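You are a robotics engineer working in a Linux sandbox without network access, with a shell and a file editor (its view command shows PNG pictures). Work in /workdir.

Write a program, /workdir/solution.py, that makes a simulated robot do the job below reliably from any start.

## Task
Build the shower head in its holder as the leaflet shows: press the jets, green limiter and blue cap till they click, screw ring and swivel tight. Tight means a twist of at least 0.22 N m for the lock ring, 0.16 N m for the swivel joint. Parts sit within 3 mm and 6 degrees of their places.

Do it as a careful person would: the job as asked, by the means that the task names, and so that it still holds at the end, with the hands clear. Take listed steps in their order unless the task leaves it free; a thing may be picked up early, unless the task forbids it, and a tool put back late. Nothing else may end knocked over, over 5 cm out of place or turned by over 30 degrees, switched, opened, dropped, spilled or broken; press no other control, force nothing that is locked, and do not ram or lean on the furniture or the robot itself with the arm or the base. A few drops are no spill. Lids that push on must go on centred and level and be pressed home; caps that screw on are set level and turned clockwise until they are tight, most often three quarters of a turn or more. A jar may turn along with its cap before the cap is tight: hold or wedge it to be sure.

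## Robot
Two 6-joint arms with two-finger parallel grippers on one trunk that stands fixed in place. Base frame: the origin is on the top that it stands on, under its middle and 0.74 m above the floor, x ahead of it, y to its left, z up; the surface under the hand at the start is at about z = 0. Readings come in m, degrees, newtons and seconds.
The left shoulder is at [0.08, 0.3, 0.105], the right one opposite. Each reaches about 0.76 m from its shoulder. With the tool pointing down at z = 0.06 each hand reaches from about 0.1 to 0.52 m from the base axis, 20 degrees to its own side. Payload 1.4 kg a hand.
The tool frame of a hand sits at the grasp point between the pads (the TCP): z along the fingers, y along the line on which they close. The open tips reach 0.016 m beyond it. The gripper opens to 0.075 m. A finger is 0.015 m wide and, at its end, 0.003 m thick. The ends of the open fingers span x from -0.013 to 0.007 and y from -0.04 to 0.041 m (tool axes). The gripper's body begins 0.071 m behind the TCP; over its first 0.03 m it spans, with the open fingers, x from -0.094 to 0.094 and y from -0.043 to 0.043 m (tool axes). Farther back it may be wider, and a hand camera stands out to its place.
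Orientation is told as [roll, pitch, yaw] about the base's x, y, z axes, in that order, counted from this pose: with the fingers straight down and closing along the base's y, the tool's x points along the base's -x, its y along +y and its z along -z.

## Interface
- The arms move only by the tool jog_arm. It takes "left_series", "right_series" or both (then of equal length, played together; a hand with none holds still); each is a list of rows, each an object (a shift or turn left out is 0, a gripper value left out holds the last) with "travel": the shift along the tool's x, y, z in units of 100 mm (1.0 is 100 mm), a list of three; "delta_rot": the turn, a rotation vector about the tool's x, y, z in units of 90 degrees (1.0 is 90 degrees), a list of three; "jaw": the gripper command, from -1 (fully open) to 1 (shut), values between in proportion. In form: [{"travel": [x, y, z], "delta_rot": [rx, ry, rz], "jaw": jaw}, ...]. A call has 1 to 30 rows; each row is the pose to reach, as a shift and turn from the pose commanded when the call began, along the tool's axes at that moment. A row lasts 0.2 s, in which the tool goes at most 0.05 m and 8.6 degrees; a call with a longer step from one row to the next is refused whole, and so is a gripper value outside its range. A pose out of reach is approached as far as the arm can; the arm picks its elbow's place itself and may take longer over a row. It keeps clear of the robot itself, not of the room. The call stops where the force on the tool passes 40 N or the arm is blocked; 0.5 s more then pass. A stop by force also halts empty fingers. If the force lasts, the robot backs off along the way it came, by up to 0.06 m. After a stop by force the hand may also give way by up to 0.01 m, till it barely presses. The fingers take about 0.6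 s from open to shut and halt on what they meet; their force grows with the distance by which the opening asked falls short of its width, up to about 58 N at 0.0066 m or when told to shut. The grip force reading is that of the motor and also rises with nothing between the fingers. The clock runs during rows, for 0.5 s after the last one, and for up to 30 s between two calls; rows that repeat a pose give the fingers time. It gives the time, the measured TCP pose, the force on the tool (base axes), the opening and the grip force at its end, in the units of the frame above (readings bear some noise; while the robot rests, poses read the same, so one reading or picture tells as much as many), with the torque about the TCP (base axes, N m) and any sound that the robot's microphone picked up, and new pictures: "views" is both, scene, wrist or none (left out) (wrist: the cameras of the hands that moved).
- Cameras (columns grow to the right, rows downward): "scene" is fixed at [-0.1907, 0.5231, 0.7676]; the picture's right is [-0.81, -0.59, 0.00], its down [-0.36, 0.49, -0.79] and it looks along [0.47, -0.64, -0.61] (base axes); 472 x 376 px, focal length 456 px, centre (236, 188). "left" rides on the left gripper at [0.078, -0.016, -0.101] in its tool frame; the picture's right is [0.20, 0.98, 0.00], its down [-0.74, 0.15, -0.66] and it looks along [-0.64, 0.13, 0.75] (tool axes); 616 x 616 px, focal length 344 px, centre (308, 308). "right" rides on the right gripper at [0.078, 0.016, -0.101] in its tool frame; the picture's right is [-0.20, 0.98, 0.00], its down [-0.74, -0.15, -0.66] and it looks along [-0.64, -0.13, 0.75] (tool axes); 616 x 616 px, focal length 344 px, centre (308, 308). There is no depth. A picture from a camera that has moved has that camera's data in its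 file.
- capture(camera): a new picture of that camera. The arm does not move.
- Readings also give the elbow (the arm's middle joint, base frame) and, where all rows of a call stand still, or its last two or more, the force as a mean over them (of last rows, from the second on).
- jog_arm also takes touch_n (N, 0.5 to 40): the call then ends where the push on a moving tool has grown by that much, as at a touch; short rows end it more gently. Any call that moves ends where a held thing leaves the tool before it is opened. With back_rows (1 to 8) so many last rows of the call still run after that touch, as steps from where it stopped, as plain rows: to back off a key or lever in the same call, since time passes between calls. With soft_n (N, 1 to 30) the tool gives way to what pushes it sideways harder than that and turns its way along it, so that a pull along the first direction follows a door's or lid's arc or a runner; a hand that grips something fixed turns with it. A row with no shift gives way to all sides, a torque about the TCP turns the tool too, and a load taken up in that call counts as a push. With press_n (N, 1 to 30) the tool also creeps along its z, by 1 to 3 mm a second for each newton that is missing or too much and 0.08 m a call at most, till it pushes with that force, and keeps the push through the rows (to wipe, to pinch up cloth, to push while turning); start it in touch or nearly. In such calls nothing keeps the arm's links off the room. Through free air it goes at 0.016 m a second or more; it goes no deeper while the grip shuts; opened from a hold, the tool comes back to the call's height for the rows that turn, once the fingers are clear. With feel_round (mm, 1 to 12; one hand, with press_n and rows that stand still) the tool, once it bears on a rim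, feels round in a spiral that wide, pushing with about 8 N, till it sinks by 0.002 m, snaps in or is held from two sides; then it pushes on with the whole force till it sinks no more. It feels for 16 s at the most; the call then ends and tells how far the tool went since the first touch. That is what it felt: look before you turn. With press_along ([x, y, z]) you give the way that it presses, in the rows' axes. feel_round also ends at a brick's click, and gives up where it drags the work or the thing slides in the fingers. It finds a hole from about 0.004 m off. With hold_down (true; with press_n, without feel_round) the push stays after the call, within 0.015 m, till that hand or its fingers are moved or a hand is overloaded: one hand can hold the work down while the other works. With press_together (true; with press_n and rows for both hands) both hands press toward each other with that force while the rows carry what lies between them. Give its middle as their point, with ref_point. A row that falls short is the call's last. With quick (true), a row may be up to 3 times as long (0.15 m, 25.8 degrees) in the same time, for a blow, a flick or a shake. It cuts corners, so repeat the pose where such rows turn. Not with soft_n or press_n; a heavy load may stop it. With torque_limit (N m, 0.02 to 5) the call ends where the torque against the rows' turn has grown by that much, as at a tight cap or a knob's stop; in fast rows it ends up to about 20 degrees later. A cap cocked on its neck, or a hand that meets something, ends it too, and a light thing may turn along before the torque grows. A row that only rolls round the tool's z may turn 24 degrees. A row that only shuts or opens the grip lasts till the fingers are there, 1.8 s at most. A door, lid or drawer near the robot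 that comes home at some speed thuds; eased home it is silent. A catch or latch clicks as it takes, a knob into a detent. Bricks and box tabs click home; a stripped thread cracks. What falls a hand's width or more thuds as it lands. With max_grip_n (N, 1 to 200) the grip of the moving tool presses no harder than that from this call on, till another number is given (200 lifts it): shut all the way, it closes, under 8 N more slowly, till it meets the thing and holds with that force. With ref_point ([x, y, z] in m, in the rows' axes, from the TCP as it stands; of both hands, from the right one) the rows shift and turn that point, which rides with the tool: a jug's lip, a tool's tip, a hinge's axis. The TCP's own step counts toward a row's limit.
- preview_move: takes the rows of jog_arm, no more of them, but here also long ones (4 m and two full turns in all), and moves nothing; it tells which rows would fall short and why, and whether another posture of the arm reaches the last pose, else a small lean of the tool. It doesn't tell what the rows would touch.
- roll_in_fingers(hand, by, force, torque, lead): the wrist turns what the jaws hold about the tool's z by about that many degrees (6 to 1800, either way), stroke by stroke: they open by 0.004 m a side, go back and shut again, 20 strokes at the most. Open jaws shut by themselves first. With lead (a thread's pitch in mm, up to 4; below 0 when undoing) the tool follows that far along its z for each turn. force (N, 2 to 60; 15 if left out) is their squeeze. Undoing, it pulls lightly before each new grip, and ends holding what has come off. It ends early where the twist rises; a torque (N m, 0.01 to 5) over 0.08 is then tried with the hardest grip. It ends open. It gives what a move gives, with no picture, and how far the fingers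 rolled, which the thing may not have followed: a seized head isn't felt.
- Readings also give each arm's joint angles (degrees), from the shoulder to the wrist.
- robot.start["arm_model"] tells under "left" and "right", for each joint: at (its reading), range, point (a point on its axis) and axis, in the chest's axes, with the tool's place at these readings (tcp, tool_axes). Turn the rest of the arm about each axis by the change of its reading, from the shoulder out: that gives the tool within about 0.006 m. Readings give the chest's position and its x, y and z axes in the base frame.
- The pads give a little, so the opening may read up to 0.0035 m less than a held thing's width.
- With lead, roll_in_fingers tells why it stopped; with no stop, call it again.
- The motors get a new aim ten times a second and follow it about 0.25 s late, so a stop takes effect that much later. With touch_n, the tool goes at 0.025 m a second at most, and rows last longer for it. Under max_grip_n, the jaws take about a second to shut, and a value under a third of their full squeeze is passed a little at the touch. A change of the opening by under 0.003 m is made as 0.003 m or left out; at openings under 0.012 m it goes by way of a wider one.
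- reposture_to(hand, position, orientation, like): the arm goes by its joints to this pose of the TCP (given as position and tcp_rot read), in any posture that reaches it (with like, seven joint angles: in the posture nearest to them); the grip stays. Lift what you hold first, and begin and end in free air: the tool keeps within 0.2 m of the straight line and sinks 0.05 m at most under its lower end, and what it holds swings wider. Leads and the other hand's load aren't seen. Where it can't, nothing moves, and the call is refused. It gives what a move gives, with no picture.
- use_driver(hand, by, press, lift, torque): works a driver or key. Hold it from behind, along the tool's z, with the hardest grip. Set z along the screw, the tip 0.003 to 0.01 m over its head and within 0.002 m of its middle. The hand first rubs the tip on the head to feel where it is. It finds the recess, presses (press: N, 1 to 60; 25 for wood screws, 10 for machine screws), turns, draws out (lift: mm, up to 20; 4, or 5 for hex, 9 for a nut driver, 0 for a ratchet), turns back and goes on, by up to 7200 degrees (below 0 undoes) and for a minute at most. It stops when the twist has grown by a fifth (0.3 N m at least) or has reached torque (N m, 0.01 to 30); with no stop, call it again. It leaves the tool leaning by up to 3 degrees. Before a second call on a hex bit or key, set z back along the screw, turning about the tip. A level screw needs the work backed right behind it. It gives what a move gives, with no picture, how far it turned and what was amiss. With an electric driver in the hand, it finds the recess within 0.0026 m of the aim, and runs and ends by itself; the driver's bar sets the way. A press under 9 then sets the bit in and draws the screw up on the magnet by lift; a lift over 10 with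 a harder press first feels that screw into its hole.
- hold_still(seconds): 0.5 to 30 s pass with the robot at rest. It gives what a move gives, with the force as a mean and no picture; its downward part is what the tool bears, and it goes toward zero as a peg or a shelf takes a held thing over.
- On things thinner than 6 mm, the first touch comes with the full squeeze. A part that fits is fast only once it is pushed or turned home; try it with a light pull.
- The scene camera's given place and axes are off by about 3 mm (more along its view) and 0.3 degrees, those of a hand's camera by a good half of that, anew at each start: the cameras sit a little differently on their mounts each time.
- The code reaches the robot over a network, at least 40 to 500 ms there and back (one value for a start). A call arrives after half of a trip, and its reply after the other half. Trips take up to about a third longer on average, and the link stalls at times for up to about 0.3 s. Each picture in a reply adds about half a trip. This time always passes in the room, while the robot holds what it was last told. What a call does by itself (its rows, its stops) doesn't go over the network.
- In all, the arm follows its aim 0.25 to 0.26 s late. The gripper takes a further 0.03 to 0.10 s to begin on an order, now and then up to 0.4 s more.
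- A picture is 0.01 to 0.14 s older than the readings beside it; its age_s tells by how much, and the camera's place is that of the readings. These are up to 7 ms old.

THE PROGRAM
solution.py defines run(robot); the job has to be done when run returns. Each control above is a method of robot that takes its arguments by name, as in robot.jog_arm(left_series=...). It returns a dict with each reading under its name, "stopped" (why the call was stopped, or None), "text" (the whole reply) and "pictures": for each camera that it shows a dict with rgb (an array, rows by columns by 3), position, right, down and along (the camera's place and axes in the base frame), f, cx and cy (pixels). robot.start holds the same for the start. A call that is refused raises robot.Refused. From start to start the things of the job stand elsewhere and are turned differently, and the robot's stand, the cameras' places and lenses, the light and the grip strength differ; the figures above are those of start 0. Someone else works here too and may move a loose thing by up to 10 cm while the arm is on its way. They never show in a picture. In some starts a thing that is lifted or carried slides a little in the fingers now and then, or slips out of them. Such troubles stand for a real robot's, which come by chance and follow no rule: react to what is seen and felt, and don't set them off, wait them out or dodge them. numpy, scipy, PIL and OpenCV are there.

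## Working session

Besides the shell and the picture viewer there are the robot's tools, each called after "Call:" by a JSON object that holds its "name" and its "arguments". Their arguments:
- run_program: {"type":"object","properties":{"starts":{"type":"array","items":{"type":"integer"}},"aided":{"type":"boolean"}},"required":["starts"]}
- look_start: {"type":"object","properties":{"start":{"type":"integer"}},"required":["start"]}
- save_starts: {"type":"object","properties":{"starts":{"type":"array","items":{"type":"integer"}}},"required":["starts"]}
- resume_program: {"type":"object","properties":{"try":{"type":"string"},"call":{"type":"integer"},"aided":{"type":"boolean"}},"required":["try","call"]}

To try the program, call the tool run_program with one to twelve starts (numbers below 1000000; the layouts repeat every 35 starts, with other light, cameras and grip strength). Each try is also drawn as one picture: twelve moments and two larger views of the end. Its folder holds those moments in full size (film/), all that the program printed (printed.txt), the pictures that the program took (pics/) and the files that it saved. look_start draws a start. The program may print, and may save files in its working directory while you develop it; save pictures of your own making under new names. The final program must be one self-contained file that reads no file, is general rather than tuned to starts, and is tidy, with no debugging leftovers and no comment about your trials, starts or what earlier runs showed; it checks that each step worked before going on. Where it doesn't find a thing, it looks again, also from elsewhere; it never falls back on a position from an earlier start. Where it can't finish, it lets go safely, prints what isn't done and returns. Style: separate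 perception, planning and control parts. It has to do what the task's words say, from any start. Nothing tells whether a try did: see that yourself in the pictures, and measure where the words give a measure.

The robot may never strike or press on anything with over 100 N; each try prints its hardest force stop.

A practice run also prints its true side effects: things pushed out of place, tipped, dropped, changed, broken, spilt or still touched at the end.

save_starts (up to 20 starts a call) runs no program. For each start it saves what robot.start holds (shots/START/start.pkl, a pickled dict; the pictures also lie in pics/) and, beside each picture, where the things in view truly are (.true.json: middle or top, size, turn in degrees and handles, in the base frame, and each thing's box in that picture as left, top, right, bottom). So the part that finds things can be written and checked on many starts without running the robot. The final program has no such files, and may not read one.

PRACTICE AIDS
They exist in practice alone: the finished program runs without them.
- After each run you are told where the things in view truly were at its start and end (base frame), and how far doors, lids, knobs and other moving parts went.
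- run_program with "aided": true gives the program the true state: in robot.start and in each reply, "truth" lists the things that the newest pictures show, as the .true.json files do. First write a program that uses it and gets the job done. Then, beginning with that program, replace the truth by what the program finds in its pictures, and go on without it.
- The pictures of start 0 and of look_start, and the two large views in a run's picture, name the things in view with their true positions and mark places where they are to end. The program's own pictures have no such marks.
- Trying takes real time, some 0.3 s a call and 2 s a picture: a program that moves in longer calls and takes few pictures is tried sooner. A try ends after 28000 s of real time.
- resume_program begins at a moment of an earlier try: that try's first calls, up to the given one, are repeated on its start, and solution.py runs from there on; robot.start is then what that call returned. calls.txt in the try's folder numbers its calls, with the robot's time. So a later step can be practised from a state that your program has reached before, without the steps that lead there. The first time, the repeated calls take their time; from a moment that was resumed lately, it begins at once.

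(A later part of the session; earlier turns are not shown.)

```bash
cd /workdir; ls; ls dev runs | head -100; cat dev/build.sh; cat dev/stub.sh; wc -l src/*.py
```

```text
dev
old
pics
runs
shots
solution.py
src
start0
tmp
dev:
__pycache__
bench.py
bench2.sh
build.sh
check.py
ctl.py
det_test.py
dims.py
ed.py
errfit.py
finger_fit.py
fit_self.py
hand_view.py
harness.py
holder_fit.py
kin.py
last.sh
lib.py
meet.py
mont.py
pnp_all.py
probe_push.py
probe_self.py
rest_test.py
rests.py
stiff.py
stub.sh
sum.sh
topple.py
trace.py
vis.py
zoom.py

runs:
002_start1
004_start1
005_start1
006_start9
007_start0
007_start17
007_start33
008_start18
009_start18
010_start18
011_start18
012_start18
013_start18
014_start18
015_start18
016_start18
017_start18
018_start18
019_start18
020_start18
021_start18
022_start18
023_start18
024_start18
025_start49
026_start35
026_start36
026_start38
026_start40
026_start43
026_start44
026_start46
026_start53
026_start57
026_start60
026_start65
026_start69
027_start18
028_start0
029_start0
029_start1
029_start2
029_start3
030_start0
031_start0
031_start2
032_start10
032_start12
032_start4
032_start5
032_start6
032_start7
032_start8
032_start9
033_start9
034_start13
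034_start14
034_start15
034_start16
034_start17
034_start19
034_start20
034_start21
035_start18
035_start21
#!/bin/bash
# final single file
cd /workdir; first=1; : > solution.py
for f in src/*.py; do [ $first = 1 ] || printf '\n\n' >> solution.py; first=0; cat $f >> solution.py; done
python3 -m py_compile solution.py && wc -l solution.py; rm -rf __pycache__
#!/bin/bash
echo "exec(open('/workdir/dev/trace.py').read())" > /workdir/solution.py
   209 src/a_geometry.py
   251 src/b_models.py
   181 src/c_vision.py
   111 src/d_calibration.py
   199 src/e_detect.py
   144 src/e_scene.py
   155 src/f_space.py
   403 src/g_plan.py
   196 src/h_arm.py
   238 src/i_hand.py
   282 src/j_fit.py
   198 src/k_job.py
  2567 total
```

```bash
cd /workdir; cat runs/055_start84/printed.txt | head -80; wc -l runs/055_start84/log.txt
```

```text
329 runs/055_start84/log.txt
```

```bash
cd /workdir; cut -c1-220 runs/055_start84/log.txt | head -150
```

```text
#7 settle holder (358 -77) 44.8 leaflet (262 0 0)
#13 get_bearings right views 5 off (-0.0 -0.2 -0.2 -0.9 -0.7 1.9) loose 9 [4s]
#19 get_bearings left views 5 off (0.1 0.2 0.1 -1.7 -0.6 2.4) loose 9 [4s]
#28 search True she(71 -173 24)62 loc(-134 -67 6)45 lim(-94 -122 8)25 jet(-120 128 10)41 jet(-216 134 10)23 spr(167 312 7)70 swi(17 -366 17)19 swi(-339 398 16)3 jet(12 256 10)38 jet(36 324 10)26 fil(107 184 11)25 cap(-10
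#28 plan jet (-120 128 10) T(-109 125 10)/0 tilt0 0 by right tilt 10 w 22 ease 49.5 direct [16s]
#34 close_on (3.9 -0.0 29.1) ax(-10.1 0.0) q0.84/85 w 0.0203
#35   load (3.4 0.1 28.8) ax(-9.9 0.1) d(-0.6 0.1 -0.2) 0.2deg q0.96/52 0.96 w 0.0203
#36   load (3.5 0.1 28.7) ax(-9.8 0.2) d(0.1 0.0 -0.1) 0.1deg q0.84/52 0.84 w 0.0203
#36 sight_mark holder q0.87/269 guide q0.85/187 mark (-0.0 0.0 -0.1) plate (-0.0 -0.0) 0.0
#37   load (3.5 0.1 28.7) ax(-9.7 0.3) d(0.0 0.0 -0.1) 0.1deg q0.79/52 0.79 w 0.0203
#37 line_up yaw 38 stroke 0 ease 23.7
#40 enter (-0.6 0.5 -1.5) (0.1 0.1 -5.3)
#44 push True F [0.1, -0.1, 15.6] (-0.3 -0.3 -1.9)
#48 sight_mark holder q0.86/255 guide q0.88/173 mark (-0.2 0.1 -0.1) plate (-0.0 -0.0) 0.1
#48 in_place jet True fast True h 0.2 q0.81/43 shown 1.00 T(45 33 23)/0
#48 plan jet (-216 134 10) T(-205 133 10)/0 tilt0 0 by right tilt 0 w 22 ease 49.8 direct [12s]
#54 close_on (-0.3 -0.0 29.1) ax(-0.0 0.0) q0.86/72 w 0.0205
#55   load (-0.7 0.1 28.4) ax(0.0 0.1) d(-0.4 0.1 -0.7) 0.1deg q0.96/41 0.96 w 0.0205
#56   load (-0.6 0.2 28.2) ax(0.1 0.1) d(0.1 0.1 -0.2) 0.1deg q0.81/41 0.82 w 0.0205
#56 sight_mark holder q0.88/236 guide q0.86/179 mark (-0.2 -0.5 0.2) plate (-0.0 -0.0) 0.1
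#57   load (-0.6 0.3 28.1) ax(0.2 0.1) d(0.0 0.1 -0.1) 0.1deg q0.81/41 0.81 w 0.0205
#57 line_up yaw 108 stroke 0 ease 23.1
#59 enter (-0.3 1.0 -6.0)
#63 push True F [1.2, 0.8, 13.3] (-2.2 1.0 -1.7)
#67 sight_mark holder q0.87/250 guide q0.86/177 mark (-0.3 -1.0 0.0) plate (-0.1 -0.0) 0.2
#67 in_place jet True fast True h 0.2 q0.84/39 shown 1.00 T(-23 33 23)/0
#67 plan jet (12 256 10) T(23 253 10)/0 tilt0 0 by right tilt 0 w 22 ease 44.1 direct [6s]
#74 close_on (-0.5 0.0 28.9) ax(0.2 -0.0) q0.86/72 w 0.0205
#75   load (-0.9 0.0 27.9) ax(0.1 0.0) d(-0.4 0.0 -1.0) 0.0deg q0.98/39 0.97 w 0.0205
#77   load (-0.6 -0.1 27.4) ax(0.3 -0.0) d(0.3 -0.1 -0.5) 0.2deg q0.83/39 0.84 w 0.0205
#77 sight_mark holder q0.82/215 guide q0.80/158 mark (-0.4 -0.0 -0.2) plate (-0.0 -0.0) 0.1
#78   load (-0.3 0.0 26.9) ax(0.5 0.0) d(0.3 0.1 -0.4) 0.2deg q0.87/40 0.88 w 0.0205
#78 line_up yaw -82 stroke 0 ease 23.6
#80 enter (-0.4 0.1 -6.1)
#84 push True F [-1.5, -1.0, 15.4] (0.1 -1.3 -1.9)
#88 sight_mark holder q0.77/206 guide q0.80/142 mark (-0.4 0.0 -0.4) plate (-0.0 -0.0) 0.0
#88 in_place jet True fast True h 0.0 q0.88/42 shown 1.00 T(-23 -35 23)/0
#88 plan jet (36 324 10) T(46 321 10)/0 tilt0 0 by right tilt -10 w 22 ease 35.4 direct
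#95 close_on (-4.0 0.0 29.5) ax(10.1 -0.0) q0.87/68 w 0.0203
#96   load (-4.4 0.1 29.2) ax(10.0 0.0) d(-0.4 0.1 -0.3) 0.1deg q0.98/33 0.98 w 0.0203
      #97 !! stopped in row 11 (right hand): the held thing left the tool; the commanded pose is now the measured one
Trying again: the jet slipped out of the fingers.
#99 sight_mark holder q0.81/196 guide q0.89/123 mark (-0.5 0.5 0.2) plate (-0.0 0.0) -0.1
#100 sight_mark holder q0.79/201 guide q0.84/126 mark (-0.3 0.0 0.0) plate (-0.0 0.0) -0.1
#101 sight_mark holder q0.84/222 guide q0.90/147 mark (-0.6 0.0 -0.0) plate (-0.0 -0.0) -0.1
#101 in_place jet False fast False h 1.0 q0.92/72 shown 0.82 
#102 search True jet(151 96 10)2 [4s]
#102 plan jet (151 96 10) T(160 94 13)/104 tilt0 0 by right tilt 40 w 22 ease 24.7 relay to 0 [6s]
Trying again: the jet isn't where it was seen.
#109 search True jet(152 94 10)2 [4s]
#109 plan jet (152 94 10) T(160 94 13)/104 tilt0 0 by left tilt -8 w 22 ease 19.8 relay to 0 [4s]
#111 hover_over REPLAN
#111 plan jet (150 94 13) T(160 94 13)/104 tilt0 104 by left tilt -114 w 27 ease 20.1 relay to 104
#117 close_on (-6.5 -0.0 10.4) ax(52.5 0.0) q0.58/85 w 0.0255
#118   load (-7.0 0.1 8.9) ax(53.0 -1.0) d(-0.5 0.1 -1.5) 1.6deg q0.93/58 0.95 w 0.0255
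#119   load (-6.8 0.1 8.6) ax(53.1 -1.2) d(0.2 -0.0 -0.3) 0.5deg q0.96/57 0.96 w 0.0255
#124 put_down (-70 169 15) now jet(-79 171 13)36/104 T(-70 170 13)/104
#124 plan jet (-79 171 13) T(-70 170 13)/104 tilt0 104 by right tilt -66 w 22 ease 23.4 relay to 16
#134 close_on (-18.4 0.0 21.7) ax(52.3 -0.0) q0.89/73 w 0.0205
#135   load (-18.8 0.0 21.5) ax(52.3 0.0) d(-0.4 0.0 -0.1) 0.0deg q0.98/35 0.99 w 0.0205
      #136 !! stopped in row 13 (right hand): the held thing left the tool; the commanded pose is now the measured one
Trying again: the jet slipped out of the fingers.
#138 search True jet(-131 238 13)16
#138 plan jet (-131 238 13) T(-119 237 10)/180 tilt0 58 by right tilt 48 w 22 ease 23.4 relay to 0
#139 hover_over REPLAN
#139 plan jet (-129 238 10) T(-119 237 10)/180 tilt0 0 by right tilt 10 w 22 ease 47.9 direct [3s]
Trying again: the jet wasn't gripped as planned.
#149 search True jet(-133 235 13)14
#149 plan jet (-133 235 13) T(-119 237 10)/180 tilt0 104 by left tilt -108 w 27 ease 23.4 relay to 104
#151 hover_over REPLAN
#151 plan jet (-129 237 10) T(-119 237 10)/180 tilt0 0 by right tilt 10 w 22 ease 47.3 direct [3s]
#153 hover_over REPLAN
#153 plan jet (-131 238 13) T(-119 237 10)/180 tilt0 58 by right tilt 48 w 22 ease 23.4 relay to 0
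#154 hover_over REPLAN
#154 plan jet (-129 238 10) T(-119 237 10)/180 tilt0 0 by right tilt 10 w 22 ease 47.3 direct
#155 hover_over REPLAN
#155 plan jet (-131 238 13) T(-119 237 10)/180 tilt0 58 by right tilt 48 w 22 ease 23.3 relay to 0
#156 hover_over REPLAN
#156 plan jet (-129 238 10) T(-119 237 10)/180 tilt0 0 by right tilt 10 w 22 ease 47.3 direct
#157 hover_over REPLAN
#157 plan jet (-132 238 13) T(-119 237 10)/180 tilt0 104 by right tilt -102 w 27 ease 25.7 relay to 104
#158 hover_over REPLAN
#158 plan jet (-131 238 13) T(-119 237 10)/180 tilt0 104 by right tilt 102 w 27 ease 24.3 relay to 104
#159 hover_over REPLAN
#159 plan jet (-130 238 10) T(-119 237 10)/180 tilt0 0 by right tilt 10 w 22 ease 47.3 direct [3s]
#160 hover_over REPLAN
#160 plan jet (-132 238 13) T(-119 237 10)/180 tilt0 58 by right tilt 48 w 22 ease 23.4 relay to 0
#161 hover_over REPLAN
#161 plan jet (-130 238 10) T(-119 237 10)/180 tilt0 0 by right tilt 10 w 22 ease 47.3 direct [4s]
#162 hover_over REPLAN
#162 plan jet (-132 238 13) T(-119 237 10)/180 tilt0 58 by right tilt 48 w 22 ease 23.3 relay to 0
#163 hover_over REPLAN
#163 plan jet (-130 238 10) T(-119 237 10)/180 tilt0 0 by right tilt 10 w 22 ease 47.3 direct [4s]
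#164 hover_over REPLAN
#164 plan jet (-132 238 13) T(-119 237 10)/180 tilt0 58 by right tilt 48 w 22 ease 23.3 relay to 0
#165 hover_over REPLAN
#165 plan jet (-130 238 10) T(-119 237 10)/180 tilt0 0 by right tilt 10 w 22 ease 47.3 direct [3s]
#166 hover_over REPLAN
#166 plan jet (-131 239 13) T(-119 237 10)/180 tilt0 104 by right tilt -66 w 22 ease 24.6 relay to 16
#167 hover_over REPLAN
Trying again: the jet couldn't be brought to hand.
#168 plan jet (-134 236 12) T(-119 237 10)/180 tilt0 58 by right tilt -30 w 22 ease 24.7 relay to 0
Trying again: the jet wasn't gripped as planned.
#179 search True jet(-126 236 13)14
#179 plan jet (-126 236 13) T(-112 237 10)/180 tilt0 104 by right tilt -120 w 27 ease 23.5 relay to 104
#180 hover_over REPLAN
#180 plan jet (-123 238 10) T(-112 237 10)/180 tilt0 0 by right tilt 10 w 22 ease 47.3 direct [3s]
#181 hover_over REPLAN
#181 plan jet (-124 239 13) T(-112 237 10)/180 tilt0 58 by right tilt 54 w 22 ease 23.6 relay to 0
#182 hover_over REPLAN
#182 plan jet (-123 238 10) T(-112 237 10)/180 tilt0 0 by right tilt 10 w 22 ease 47.3 direct
Trying again: the jet wasn't gripped as planned.
#191 search True jet(-124 238 13)13
#191 plan jet (-124 238 13) T(-112 238 10)/180 tilt0 104 by right tilt -120 w 27 ease 23.6 relay to 104
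#192 hover_over REPLAN
#192 plan jet (-123 239 10) T(-112 238 10)/180 tilt0 0 by right tilt 10 w 22 ease 46.8 direct
#193 hover_over REPLAN
#193 plan jet (-124 238 13) T(-112 238 10)/180 tilt0 58 by left tilt 54 w 22 ease 23.4 relay to 0
#195 hover_over REPLAN
#195 plan jet (-122 239 10) T(-112 238 10)/180 tilt0 0 by right tilt 10 w 22 ease 46.8 direct
#197 hover_over REPLAN
#197 plan jet (-124 238 13) T(-112 238 10)/180 tilt0 104 by right tilt -66 w 22 ease 24.3 relay to 16
#198 hover_over REPLAN
#198 plan jet (-127 236 12) T(-112 238 10)/180 tilt0 58 by left tilt 54 w 22 ease 25.5 relay to 0
#200 hover_over REPLAN
#200 plan jet (-124 238 10) T(-112 238 10)/180 tilt0 0 by right tilt 10 w 22 ease 46.8 direct
#202 hover_over REPLAN
#202 plan jet (-124 238 13) T(-112 238 10)/180 tilt0 104 by right tilt -66 w 22 ease 23.2 relay to 16
#203 hover_over REPLAN
#203 plan jet (-126 235 12) T(-112 238 10)/180 tilt0 58 by right tilt -48 w 22 ease 25.2 relay to 0
#204 hover_over REPLAN
#204 plan jet (-123 238 10) T(-112 238 10)/180 tilt0 0 by right tilt 10 w 22 ease 46.8 direct
Trying again: the jet wasn't gripped as planned.
#216 search True jet(-129 235 13)12
#216 plan jet (-129 235 13) T(-112 237 10)/180 tilt0 104 by right tilt -66 w 22 ease 21.3 relay to 16
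#217 hover_over REPLAN
#217 plan jet (-122 233 13) T(-112 237 10)/180 tilt0 58 by left tilt 54 w 22 ease 25.3 relay to 0
#219 hover_over REPLAN
#219 plan jet (-122 238 10) T(-112 237 10)/180 tilt0 0 by right tilt 0 w 22 ease 44.7 direct
#221 hover_over REPLAN
#221 plan jet (-123 239 13) T(-112 237 10)/180 tilt0 104 by left tilt 72 w 22 ease 21.1 relay to 16
#223 hover_over REPLAN
#223 plan jet (-122 240 11) T(-112 237 10)/180 tilt0 0 by right tilt 0 w 22 ease 44.6 direct
#225 hover_over REPLAN
#225 plan jet (-123 239 13) T(-112 237 10)/180 tilt0 104 by left tilt 72 w 22 ease 21.0 relay to 16
#227 hover_over REPLAN
#227 plan jet (-122 240 11) T(-112 237 10)/180 tilt0 0 by right tilt 0 w 22 ease 44.7 direct [3s]
#229 hover_over REPLAN
#229 plan jet (-123 241 13) T(-112 237 10)/180 tilt0 104 by right tilt -66 w 22 ease 24.2 relay to 16
#230 hover_over REPLAN
```

```bash
cd /workdir; cat src/k_job.py; cat src/i_hand.py
```

```text
# =============================================================================
# Control: the whole job
# =============================================================================

class Job:
    def __init__(self, robot):
        self.robot, self.scene, self.active = robot, Scene(), None
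        self.hands = [Hand(robot, side, self.scene) for side in ("right", "left")]
        self.planner = Planner(self.scene, self.hands)
        self.to_do = list(STEPS)
        for hand in self.hands:
            hand.planner = self.planner

    def overview(self):
        return Picture(self.robot.capture(camera="scene")["pictures"]["scene"], "scene")

    def first_looks(self):
        """Pictures that can be had before anything is known, each with the hand that took it."""
        yield self.overview(), None
        yield Picture(self.robot.start["pictures"]["scene"], "scene"), None
        for swing in (20, 50, 0, 75, -25):
            for hand in self.hands:
                hand.follow([DRAWN_IN + (swing, 0, 0, 0, 0, 0)], look=True)
                yield hand.picture(), hand
            yield self.overview(), None

    def find_fixtures(self):
        scene, pictures = self.scene, []
        for picture, hand in self.first_looks():
            if scene.holder is None:
                scene.holder = find_holder(picture, scene.masks(picture))
            if not hand or (scene.holder is not None and hand.calibrate(picture) is not None):
                pictures.append(picture)
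            if scene.holder is not None:
                leaflet = find_leaflet(pictures, [scene.masks(each) for each in pictures], scene.holder)
                if leaflet is not None:
                    return scene.settle(scene.holder, leaflet)
        raise Trouble("the holder and the leaflet weren't found")

    def get_ready(self):
        for hand in self.hands:
            hand.draw_in()
        self.find_fixtures()
        for hand in self.hands:
            hand.parking = self.planner.parking(hand)
        middle = self.scene.holder[:3, 3]
        self.hands.sort(key=lambda hand: length(middle - hand.linkage.root) - 0.03 * hand.linkage.sign)
        for hand in self.hands:
            self.use(hand).get_bearings()
        if not self.planner.able:
            raise Trouble("neither hand sees the holder")
        self.search(lambda: not self.unfound(), None, 10)

    def use(self, hand):
        """Clears the way for a hand."""
        for other in self.hands:
            if other is not hand:
                other.park()
        self.active = hand
        return hand

    def unfound(self):
        kinds = [step.kind for step in self.to_do]
        return [kind for kind in KINDS if len(self.scene.of_kind(kind)) < kinds.count(kind)]

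    def search(self, found, around, views):
        """Looks at those parts of the bench that haven't been seen, first near a place, till found() holds."""
        scene = self.scene
        weights = np.exp(-np.linalg.norm(scene.cells - scene.holder[:3, 3], axis=1) ** 2 / (2 * 0.22 ** 2))
        if around is not None:
            weights += 30 * np.exp(-np.linalg.norm((scene.cells - around)[:, :2], axis=1) ** 2 / (2 * 0.075 ** 2))
        weights *= self.planner.space(STAND_BALLS).distances(scene.cells + UP * 0.005)[1:].min(0) > 0
        for count in range(views):
            if not found() and count % 4 == 1:
                scene.update(self.overview(), self.planner.robot_balls())
            if found():
                break
            wanted = weights.reshape(scene.unseen.shape) * (scene.unseen + 0.02)
            hand, joints = self.planner.search_view(wanted, self.active)
            if hand:
                self.use(hand).opening = OPEN
                hand.travel(joints)
                hand.look()
        return found()

    def plan(self, step, may_relay):
        """A grasp for a part of the step's kind, and the rest in which to set it down first, if it has to be."""
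        things = sorted(self.scene.of_kind(step.kind), key=lambda thing: -thing.merit)
        grasps = [self.planner.direct_grasp(hand, thing, step) for thing in things for hand in self.planner.able]
        best = max(filter(None, grasps), key=lambda grasp: grasp.ease + 4 * (grasp.arm is self.active), default=None)
        if best and (best.ease > 35 or not may_relay):
            return best, None
        for thing in things:
            relay = self.planner.relay(thing, step, 11 if may_relay else 30)
            if relay and not (best and relay[0].ease - tilt_cost(relay[0].hold.tilt) + 18 < best.ease):
                return relay
        return best, None

    def drag_nearer(self, kind):
        for thing in sorted(self.scene.of_kind(kind), key=lambda thing: -thing.merit):
            haul = self.planner.haul(thing)
            if haul:
                return self.use(haul.arm).drag(haul)
            self.scene.forget(thing)
        raise Trouble(f"no {kind.name} lies where it can be taken")

    def fetch(self, step):
        """Gives a hand that holds a part for the step."""
        relays = 0
        for _ in range(16):
            if not self.search(lambda: self.scene.of_kind(step.kind), None, 14):
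                raise Trouble(f"no {step.kind.name} was found")
            grasp, rest = self.plan(step, relays == 0)
            if grasp is None:
                self.drag_nearer(step.kind)
            elif self.use(grasp.arm).take(grasp):
                if rest is None:
                    return grasp.arm
                self.set_down(grasp.arm, rest, step)
                relays += 1
        raise Trouble(f"the {step.kind.name} couldn't be brought to hand")

    def set_down(self, hand, rest, step):
        """Leaves what a hand holds on the bench: in this rest and handy for the step if it can, else anyhow."""
        rests = [shift(UP * drop * MM) @ rest for drop in (0, 1.5, 3)]
        rests += [other for other in step.kind.releases + step.kind.rests[2:] if other is not rest]
        for _ in range(4):
            poses = (self.planner.set_down(hand, hand.held[0], hand.load, rest, step, handy)
                     for handy in (True, False) for rest in rests)
            pose = next((pose for pose in poses if pose is not None), None)
            if pose is None:
                break
            hand.travel_over(pose @ inverse(hand.load.pose), 0.035)
            hand.watch_load(hand.look())
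            router = self.planner.router(hand, hand.width, hand.load)
            if router.gaps(hand.joints_for(pose @ inverse(hand.load.pose)))[1] > 4 * MM:
                return hand.put_down(pose)
        raise Trouble(f"no spot was found for the {step.kind.name}")

    def free_hand(self, hand):
        """Brings a hand back to free air, empty."""
        if hand.pose[2, 3] < 0.2:
            hand.rise(UP * HOVER)
        if hand.load:
            self.set_down(hand, hand.load.kind.releases[0], self.to_do[0])

    def carry_out(self, step):
        """Takes a part, puts it in and makes it fast, looking after each of these and mending what went wrong."""
        fitting = trouble = None
        for _ in range(20):
            try:
                if trouble:
                    fitting = None if fitting and fitting.hand.load and not fitting.left else fitting
                    for hand in self.hands:
                        self.free_hand(hand)
                if fitting and self.use(fitting.hand) and fitting.in_place():
                    if fitting.fast:
                        return
                    fitting.secure()
                else:
                    if fitting or isinstance(trouble, Missing):
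                        self.scene.unseen[:] = True
                        near = trouble.thing.place if isinstance(trouble, Missing) else fitting.part.place
                        fitting = None
                        self.search(lambda: step.kind not in self.unfound(), near, 8)
                    fitting = Fitting(self.fetch(step), step)
                    fitting.put_in()
                trouble = None
            except MISHAPS as new_trouble:
                trouble = new_trouble
                self.scene.upset.add(step.kind)
                print(f"Trying again: {trouble}.")
        raise trouble or Trouble(f"the {step.kind.name} doesn't get fast in its place")

    def build(self):
        self.get_ready()
        while self.to_do:
            self.carry_out(self.to_do[0])
            self.to_do.pop(0)
            self.scene.upset &= {step.kind for step in self.to_do}

    def finish(self):
        """Sets down what is still held and takes the hands away from the work."""
        for hand in sorted(self.hands * 3, key=lambda hand: hand is not self.active) if self.planner.able else ():
            with contextlib.suppress(*MISHAPS):
                self.free_hand(hand)
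                hand.park()


def run(robot):
    job = Job(robot)
    try:
        job.build()
        print("The shower head is built.")
    except MISHAPS as trouble:
        print(f"Giving up: {trouble}. Not done: {', '.join(step.kind.name for step in job.to_do)}.")
    finally:
        job.finish()
# =============================================================================
# Control: looking, taking and setting down
# =============================================================================

def squared_up(held, kind):
    """A part's pose in the tool's frame once the closing pads have centred it."""
    if abs(held[1, 2]) > 0.7:
        return shift(-Y * carry(held, kind.middle)[1]) @ held
    band = UP * carry(inverse(held), 0.012 * UP)[2]
    held = turning(held[:3, 2], held[:3, 2] * (1, 0, 1), carry(held, band)) @ held
    held = shift(-Y * carry(held, band)[1]) @ held
    return held if kind.square else held @ about(UP, bearing(held[1, :2]) - 90)


class Hand(Arm):
    """An arm that looks about, finds its way and handles parts."""

    def __init__(self, robot, side, scene):
        super().__init__(robot, side)
        self.scene, self.planner = scene, None

    @property
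    def held(self):
        """What the hand holds, with its pose in the world."""
        return [Thing(self.load.kind, self.pose @ self.load.pose)] if self.load else []

    def screens(self):
        return self.scene.screens() + [(thing.kind.body, thing.pose) for thing in self.held]

    def draw_in(self):
        """From the starting pose to above the arm's own stand."""
        self.follow([self.joints - (0, 42, 0, 0, 0, 0)])
        self.take_aim()
        self.follow([DRAWN_IN])

    def calibrate(self, picture):
        """Learns from the holder if the picture shows it; gives its pose as seen from here, or None."""
        holder = self.scene.holder
        screens = self.screens()[1:] if self.scene.leaflet is not None else []
        match = locate(picture, HOLDER, holder, picture.doubt(holder) + spread(0.7, 0.2), screens)
        if match.quality < 0.55 or match.count < (60 if len(self.calibration.views) > 3 else 150):
            return None
        self.calibration.learn(picture.joints, match, holder)
        return picture.pose @ match.pose

    def survey(self, picture):
        self.scene.update(picture, self.planner.in_the_way(self, self.joints), self.held)

    def look(self):
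        picture = self.picture()
        self.calibrate(picture)
        self.survey(picture)
        return picture

    def travel(self, joints, look=True):
        """Goes to a joint goal; where it is stopped, it comes back and takes more care from then on."""
        route = np.array([self.joints, *self.planner.route(self, joints)])
        try:
            self.follow(route[1:], look=look)
        except Blocked:
            self.planner.caution = min(self.planner.caution + 0.01, 0.03)
            to_stops = Router.span(route, self.joints)
            leg = np.argmin(to_stops[:-1] + to_stops[1:] - Router.span(route[:-1], route[1:]))
            self.follow(route[leg::-1])
            raise

    def travel_over(self, tool, height=HOVER):
        self.travel(self.joints_for(shift(way_up(self.linkage, tool, height)) @ tool))

    def lift(self, look=False):
        """Leaves the bench."""
        self.rise(way_up(self.linkage, self.pose), look)

    def park(self):
        if np.abs(self.joints - self.parking).max() > 3:
            self.travel(self.parking, look=False)

    def get_bearings(self):
        """Calibrates the arm by looking at the holder from all sides."""
        pictures, middle = [], self.scene.holder[:3, 3] + UP * 0.02
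        far = max(0.0, length(middle - self.linkage.root) - 0.5)
        for yaw, lean, distance in ((0, 25, 0.33), (-60, 10, 0.28), (-30, 35, 0.25), (30, 0, 0.26), (70, 25, 0.27),
                                    (-20, 0, 0.3), (40, 35, 0.3), (0, 15, 0.22)):
            router = self.planner.router(self, OPEN)
            joints = self.planner.view(router, middle, distance + far, yaw, lean, (0.08, 0.045, 0.03))
            if joints is not None and len(self.calibration.views) < 5:
                self.travel(joints)
                pictures.append(self.picture())
                self.calibrate(pictures[-1])
        for picture in pictures:
            self.scene.refine_leaflet(picture)
        for picture in pictures:
            self.scene.update(picture, self.planner.in_the_way(self, picture.joints))

    def rise(self, way, look=False):
        """Goes straight along a way, as far as the arm can."""
        for share in (1, 0.7, 0.45, 0.2):
            pose = shift(way * share) @ self.pose
            if self.linkage.room(self.calibration.solve(pose)) > 0.5:
                return self.move_straight(pose, look)

    def look_again_at(self, planned):
        """Gives a part as it is seen now, and the picture."""
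        planned.merit *= 0.3
        picture = self.look()
        near = [thing for thing in self.scene.of_kind(planned.kind) if length(thing.place - planned.place) < 0.04]
        if not near:
            raise Missing(planned, "has been moved")
        return min(near, key=lambda thing: length(thing.place - planned.place)), picture

    def hover_over(self, grasp):
        """Goes over a part and looks; gives the part as now seen if it still lies as the grasp expects."""
        planned, self.opening = grasp.thing, opened(grasp.hold.width)
        self.travel_over(grasp.tool)
        thing, picture = self.look_again_at(planned)
        turned = angle_between(thing.pose[:3, 2], planned.pose[:3, 2])
        router = self.planner.router(self, self.opening, without=thing)
        free = self.planner.ease(router, grasp.tool, 0) > -math.inf
        unmoved = length(thing.place - planned.place) < 0.008 and turned < 10
        return (thing, picture) if free and unmoved else (None, None)

    def close_on(self, grasp, thing, picture):
        """Goes down over a part, following it by eye, and shuts the fingers on it."""
        kind, planned = thing.kind, grasp.thing
        estimate = Estimate(kind.body, thing.pose, thing.doubt(1.5, 4) + picture.doubt(thing.pose))

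        def tool_pose():
            estimate.refine(picture, self.scene.screens())
            if estimate.match.count > 15 and estimate.match.quality < (0.25 if kind.chrome else 0.35):
                self.scene.forget(thing)
                raise Missing(thing, "isn't where it was seen")
            lying = abs(planned.pose[2, 2]) < 0.9
            yaw = bearing(estimate.pose[:, 2]) - bearing(planned.pose[:, 2]) if lying else 0
            return stance(carry(estimate.pose, kind.middle), yaw) @ shift(-planned.place) @ grasp.tool

        self.move_straight(shift(way_up(self.linkage, grasp.tool, 0.016)) @ tool_pose(), look=True)
        picture = self.picture()
        goal = tool_pose()
        for _ in range(2):
            self.approach(goal)
            picture = self.picture()
            goal = tool_pose()
            if length((goal - self.pose)[:3, 3]) < 1.8 * MM:
                break
        self.scene.forget(thing)
        held = squared_up(inverse(self.pose) @ estimate.pose, kind)
        self.shut_on(Load(kind, held, grasp.hold.width), 4 * MM if thing.upright else 7 * MM)

    def shut_on(self, load, tolerance=4 * MM):
        """Shuts the fingers and checks by their opening that they hold the load; the pads give a little."""
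        self.grip(0)
        if abs(self.width + 1.5 * MM - load.width) > tolerance:
            self.grip(opened(load.width))
            raise Missing(Thing(load.kind, self.pose @ load.pose), "wasn't gripped as planned")
        self.load = load._replace(width=max(load.width, self.width + 1.5 * MM))

    def watch_load(self, picture):
        """Measures how the part sits between the pads, along which it may have slid and turned; gives how well
        it matches."""
        kind, held, tool = self.load.kind, self.load.pose, self.pose
        screens, pads = self.scene.screens(), (0, 0, 0.011)

        def fitted(pose, millimetres, degrees):
            in_pads = np.kron(np.eye(2), pose[:3, :3])
            doubt = in_pads.T @ spread((millimetres, 0.4, millimetres), (0.7, degrees, 1.5)) @ in_pads
            return locate(picture, kind.body, tool @ pose, doubt, screens)

        match = fitted(held, 0.9, 1)
        others = [about(Y, turn, pads) @ held for turn in (0, -9, 9)]
        if kind.square and match.quality < 0.5:
            others += [held @ about(UP, spin) for spin in range(-45, 45, 6)]
        slid = max((fitted(pose, 2.5, 5) for pose in others), key=lambda each: each.quality)
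        match = slid if slid.quality > match.quality + 0.1 else match
        if match.quality > 0.3:
            self.load = self.load._replace(pose=self.calibration.mount @ match.pose)
        return match.quality

    def take_as_inverted(self):
        """Concludes that the held part is the other way up than it was thought to be, if it can be."""
        if self.load.kind.reversible:
            self.load = self.load._replace(pose=self.load.pose @ about(Y, 180, self.load.kind.middle))

    def take(self, grasp):
        """Takes a part and lifts it; False if it doesn't lie as the grasp expects."""
        try:
            thing, picture = self.hover_over(grasp)
            if not thing:
                return False
            self.close_on(grasp, thing, picture)
        except Trouble:
            self.planner.failures.append(grasp)
            raise
        if thing.propped:
            self.rise(UP * max(0.11 - thing.pose[2, 3], 0.02), look=True)
        else:
            self.lift(look=True)
        self.watch_load(self.picture())
        return True

    def let_go(self):
        self.relax()
        load, self.load = self.load, None
        self.grip(opened(load.width))

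    def put_down(self, pose):
        """Lowers the held part onto the bench till it stands, and leaves it."""
        kind = self.load.kind
        for depth in np.arange(2.5, 14, 2.5) * MM:
            goal = shift(-UP * depth) @ pose @ inverse(self.load.pose)
            self.glide_down(goal, depth + 0.008)
            if (self.pose - goal)[2, 3] > 1.5 * MM:
                break
        placed = kind.settled(self.held[0].pose)
        self.let_go()
        self.scene.loose.append(Thing(kind, placed, 10))
        self.lift(look=True)
        self.look()

    def drag(self, haul):
        """Sets the shut fingertips lightly in a part's bore or on the bench behind it, and moves it along."""
        planned, self.opening = haul.thing, 0.0
        self.travel_over(haul.tool)
        thing, _ = self.look_again_at(planned)
        if length(thing.place - planned.place) > 0.012 or thing.upright != planned.upright:
            return
        self.planner.failures.append(haul)
        tool = shift((thing.place - planned.place) * (1, 1, 0)) @ haul.tool
        self.move_straight(shift(way_up(self.linkage, tool, 0.02)) @ tool)
        self.approach(shift(UP * 2 * MM) @ tool)
        force = -3 * UP * (carry(tool, TIPS)[2] > 0.01)
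        path = [shift(haul.way * share) @ tool for share in np.r_[0, 0, 0:1:20j, 1]]
        aims = self.aims_for([self.joints_for(pose) for pose in path])
        self.send([self.pushing(aim, carry(pose, TIPS), force) for aim, pose in zip(aims, path)])
        thing.pose, thing.merit = shift((self.pose - tool)[:3, 3] * (1, 1, 0)) @ thing.pose, 1.0
        self.relax()
        self.lift()
        self.scene.unseen[:] = True
        self.look()
```

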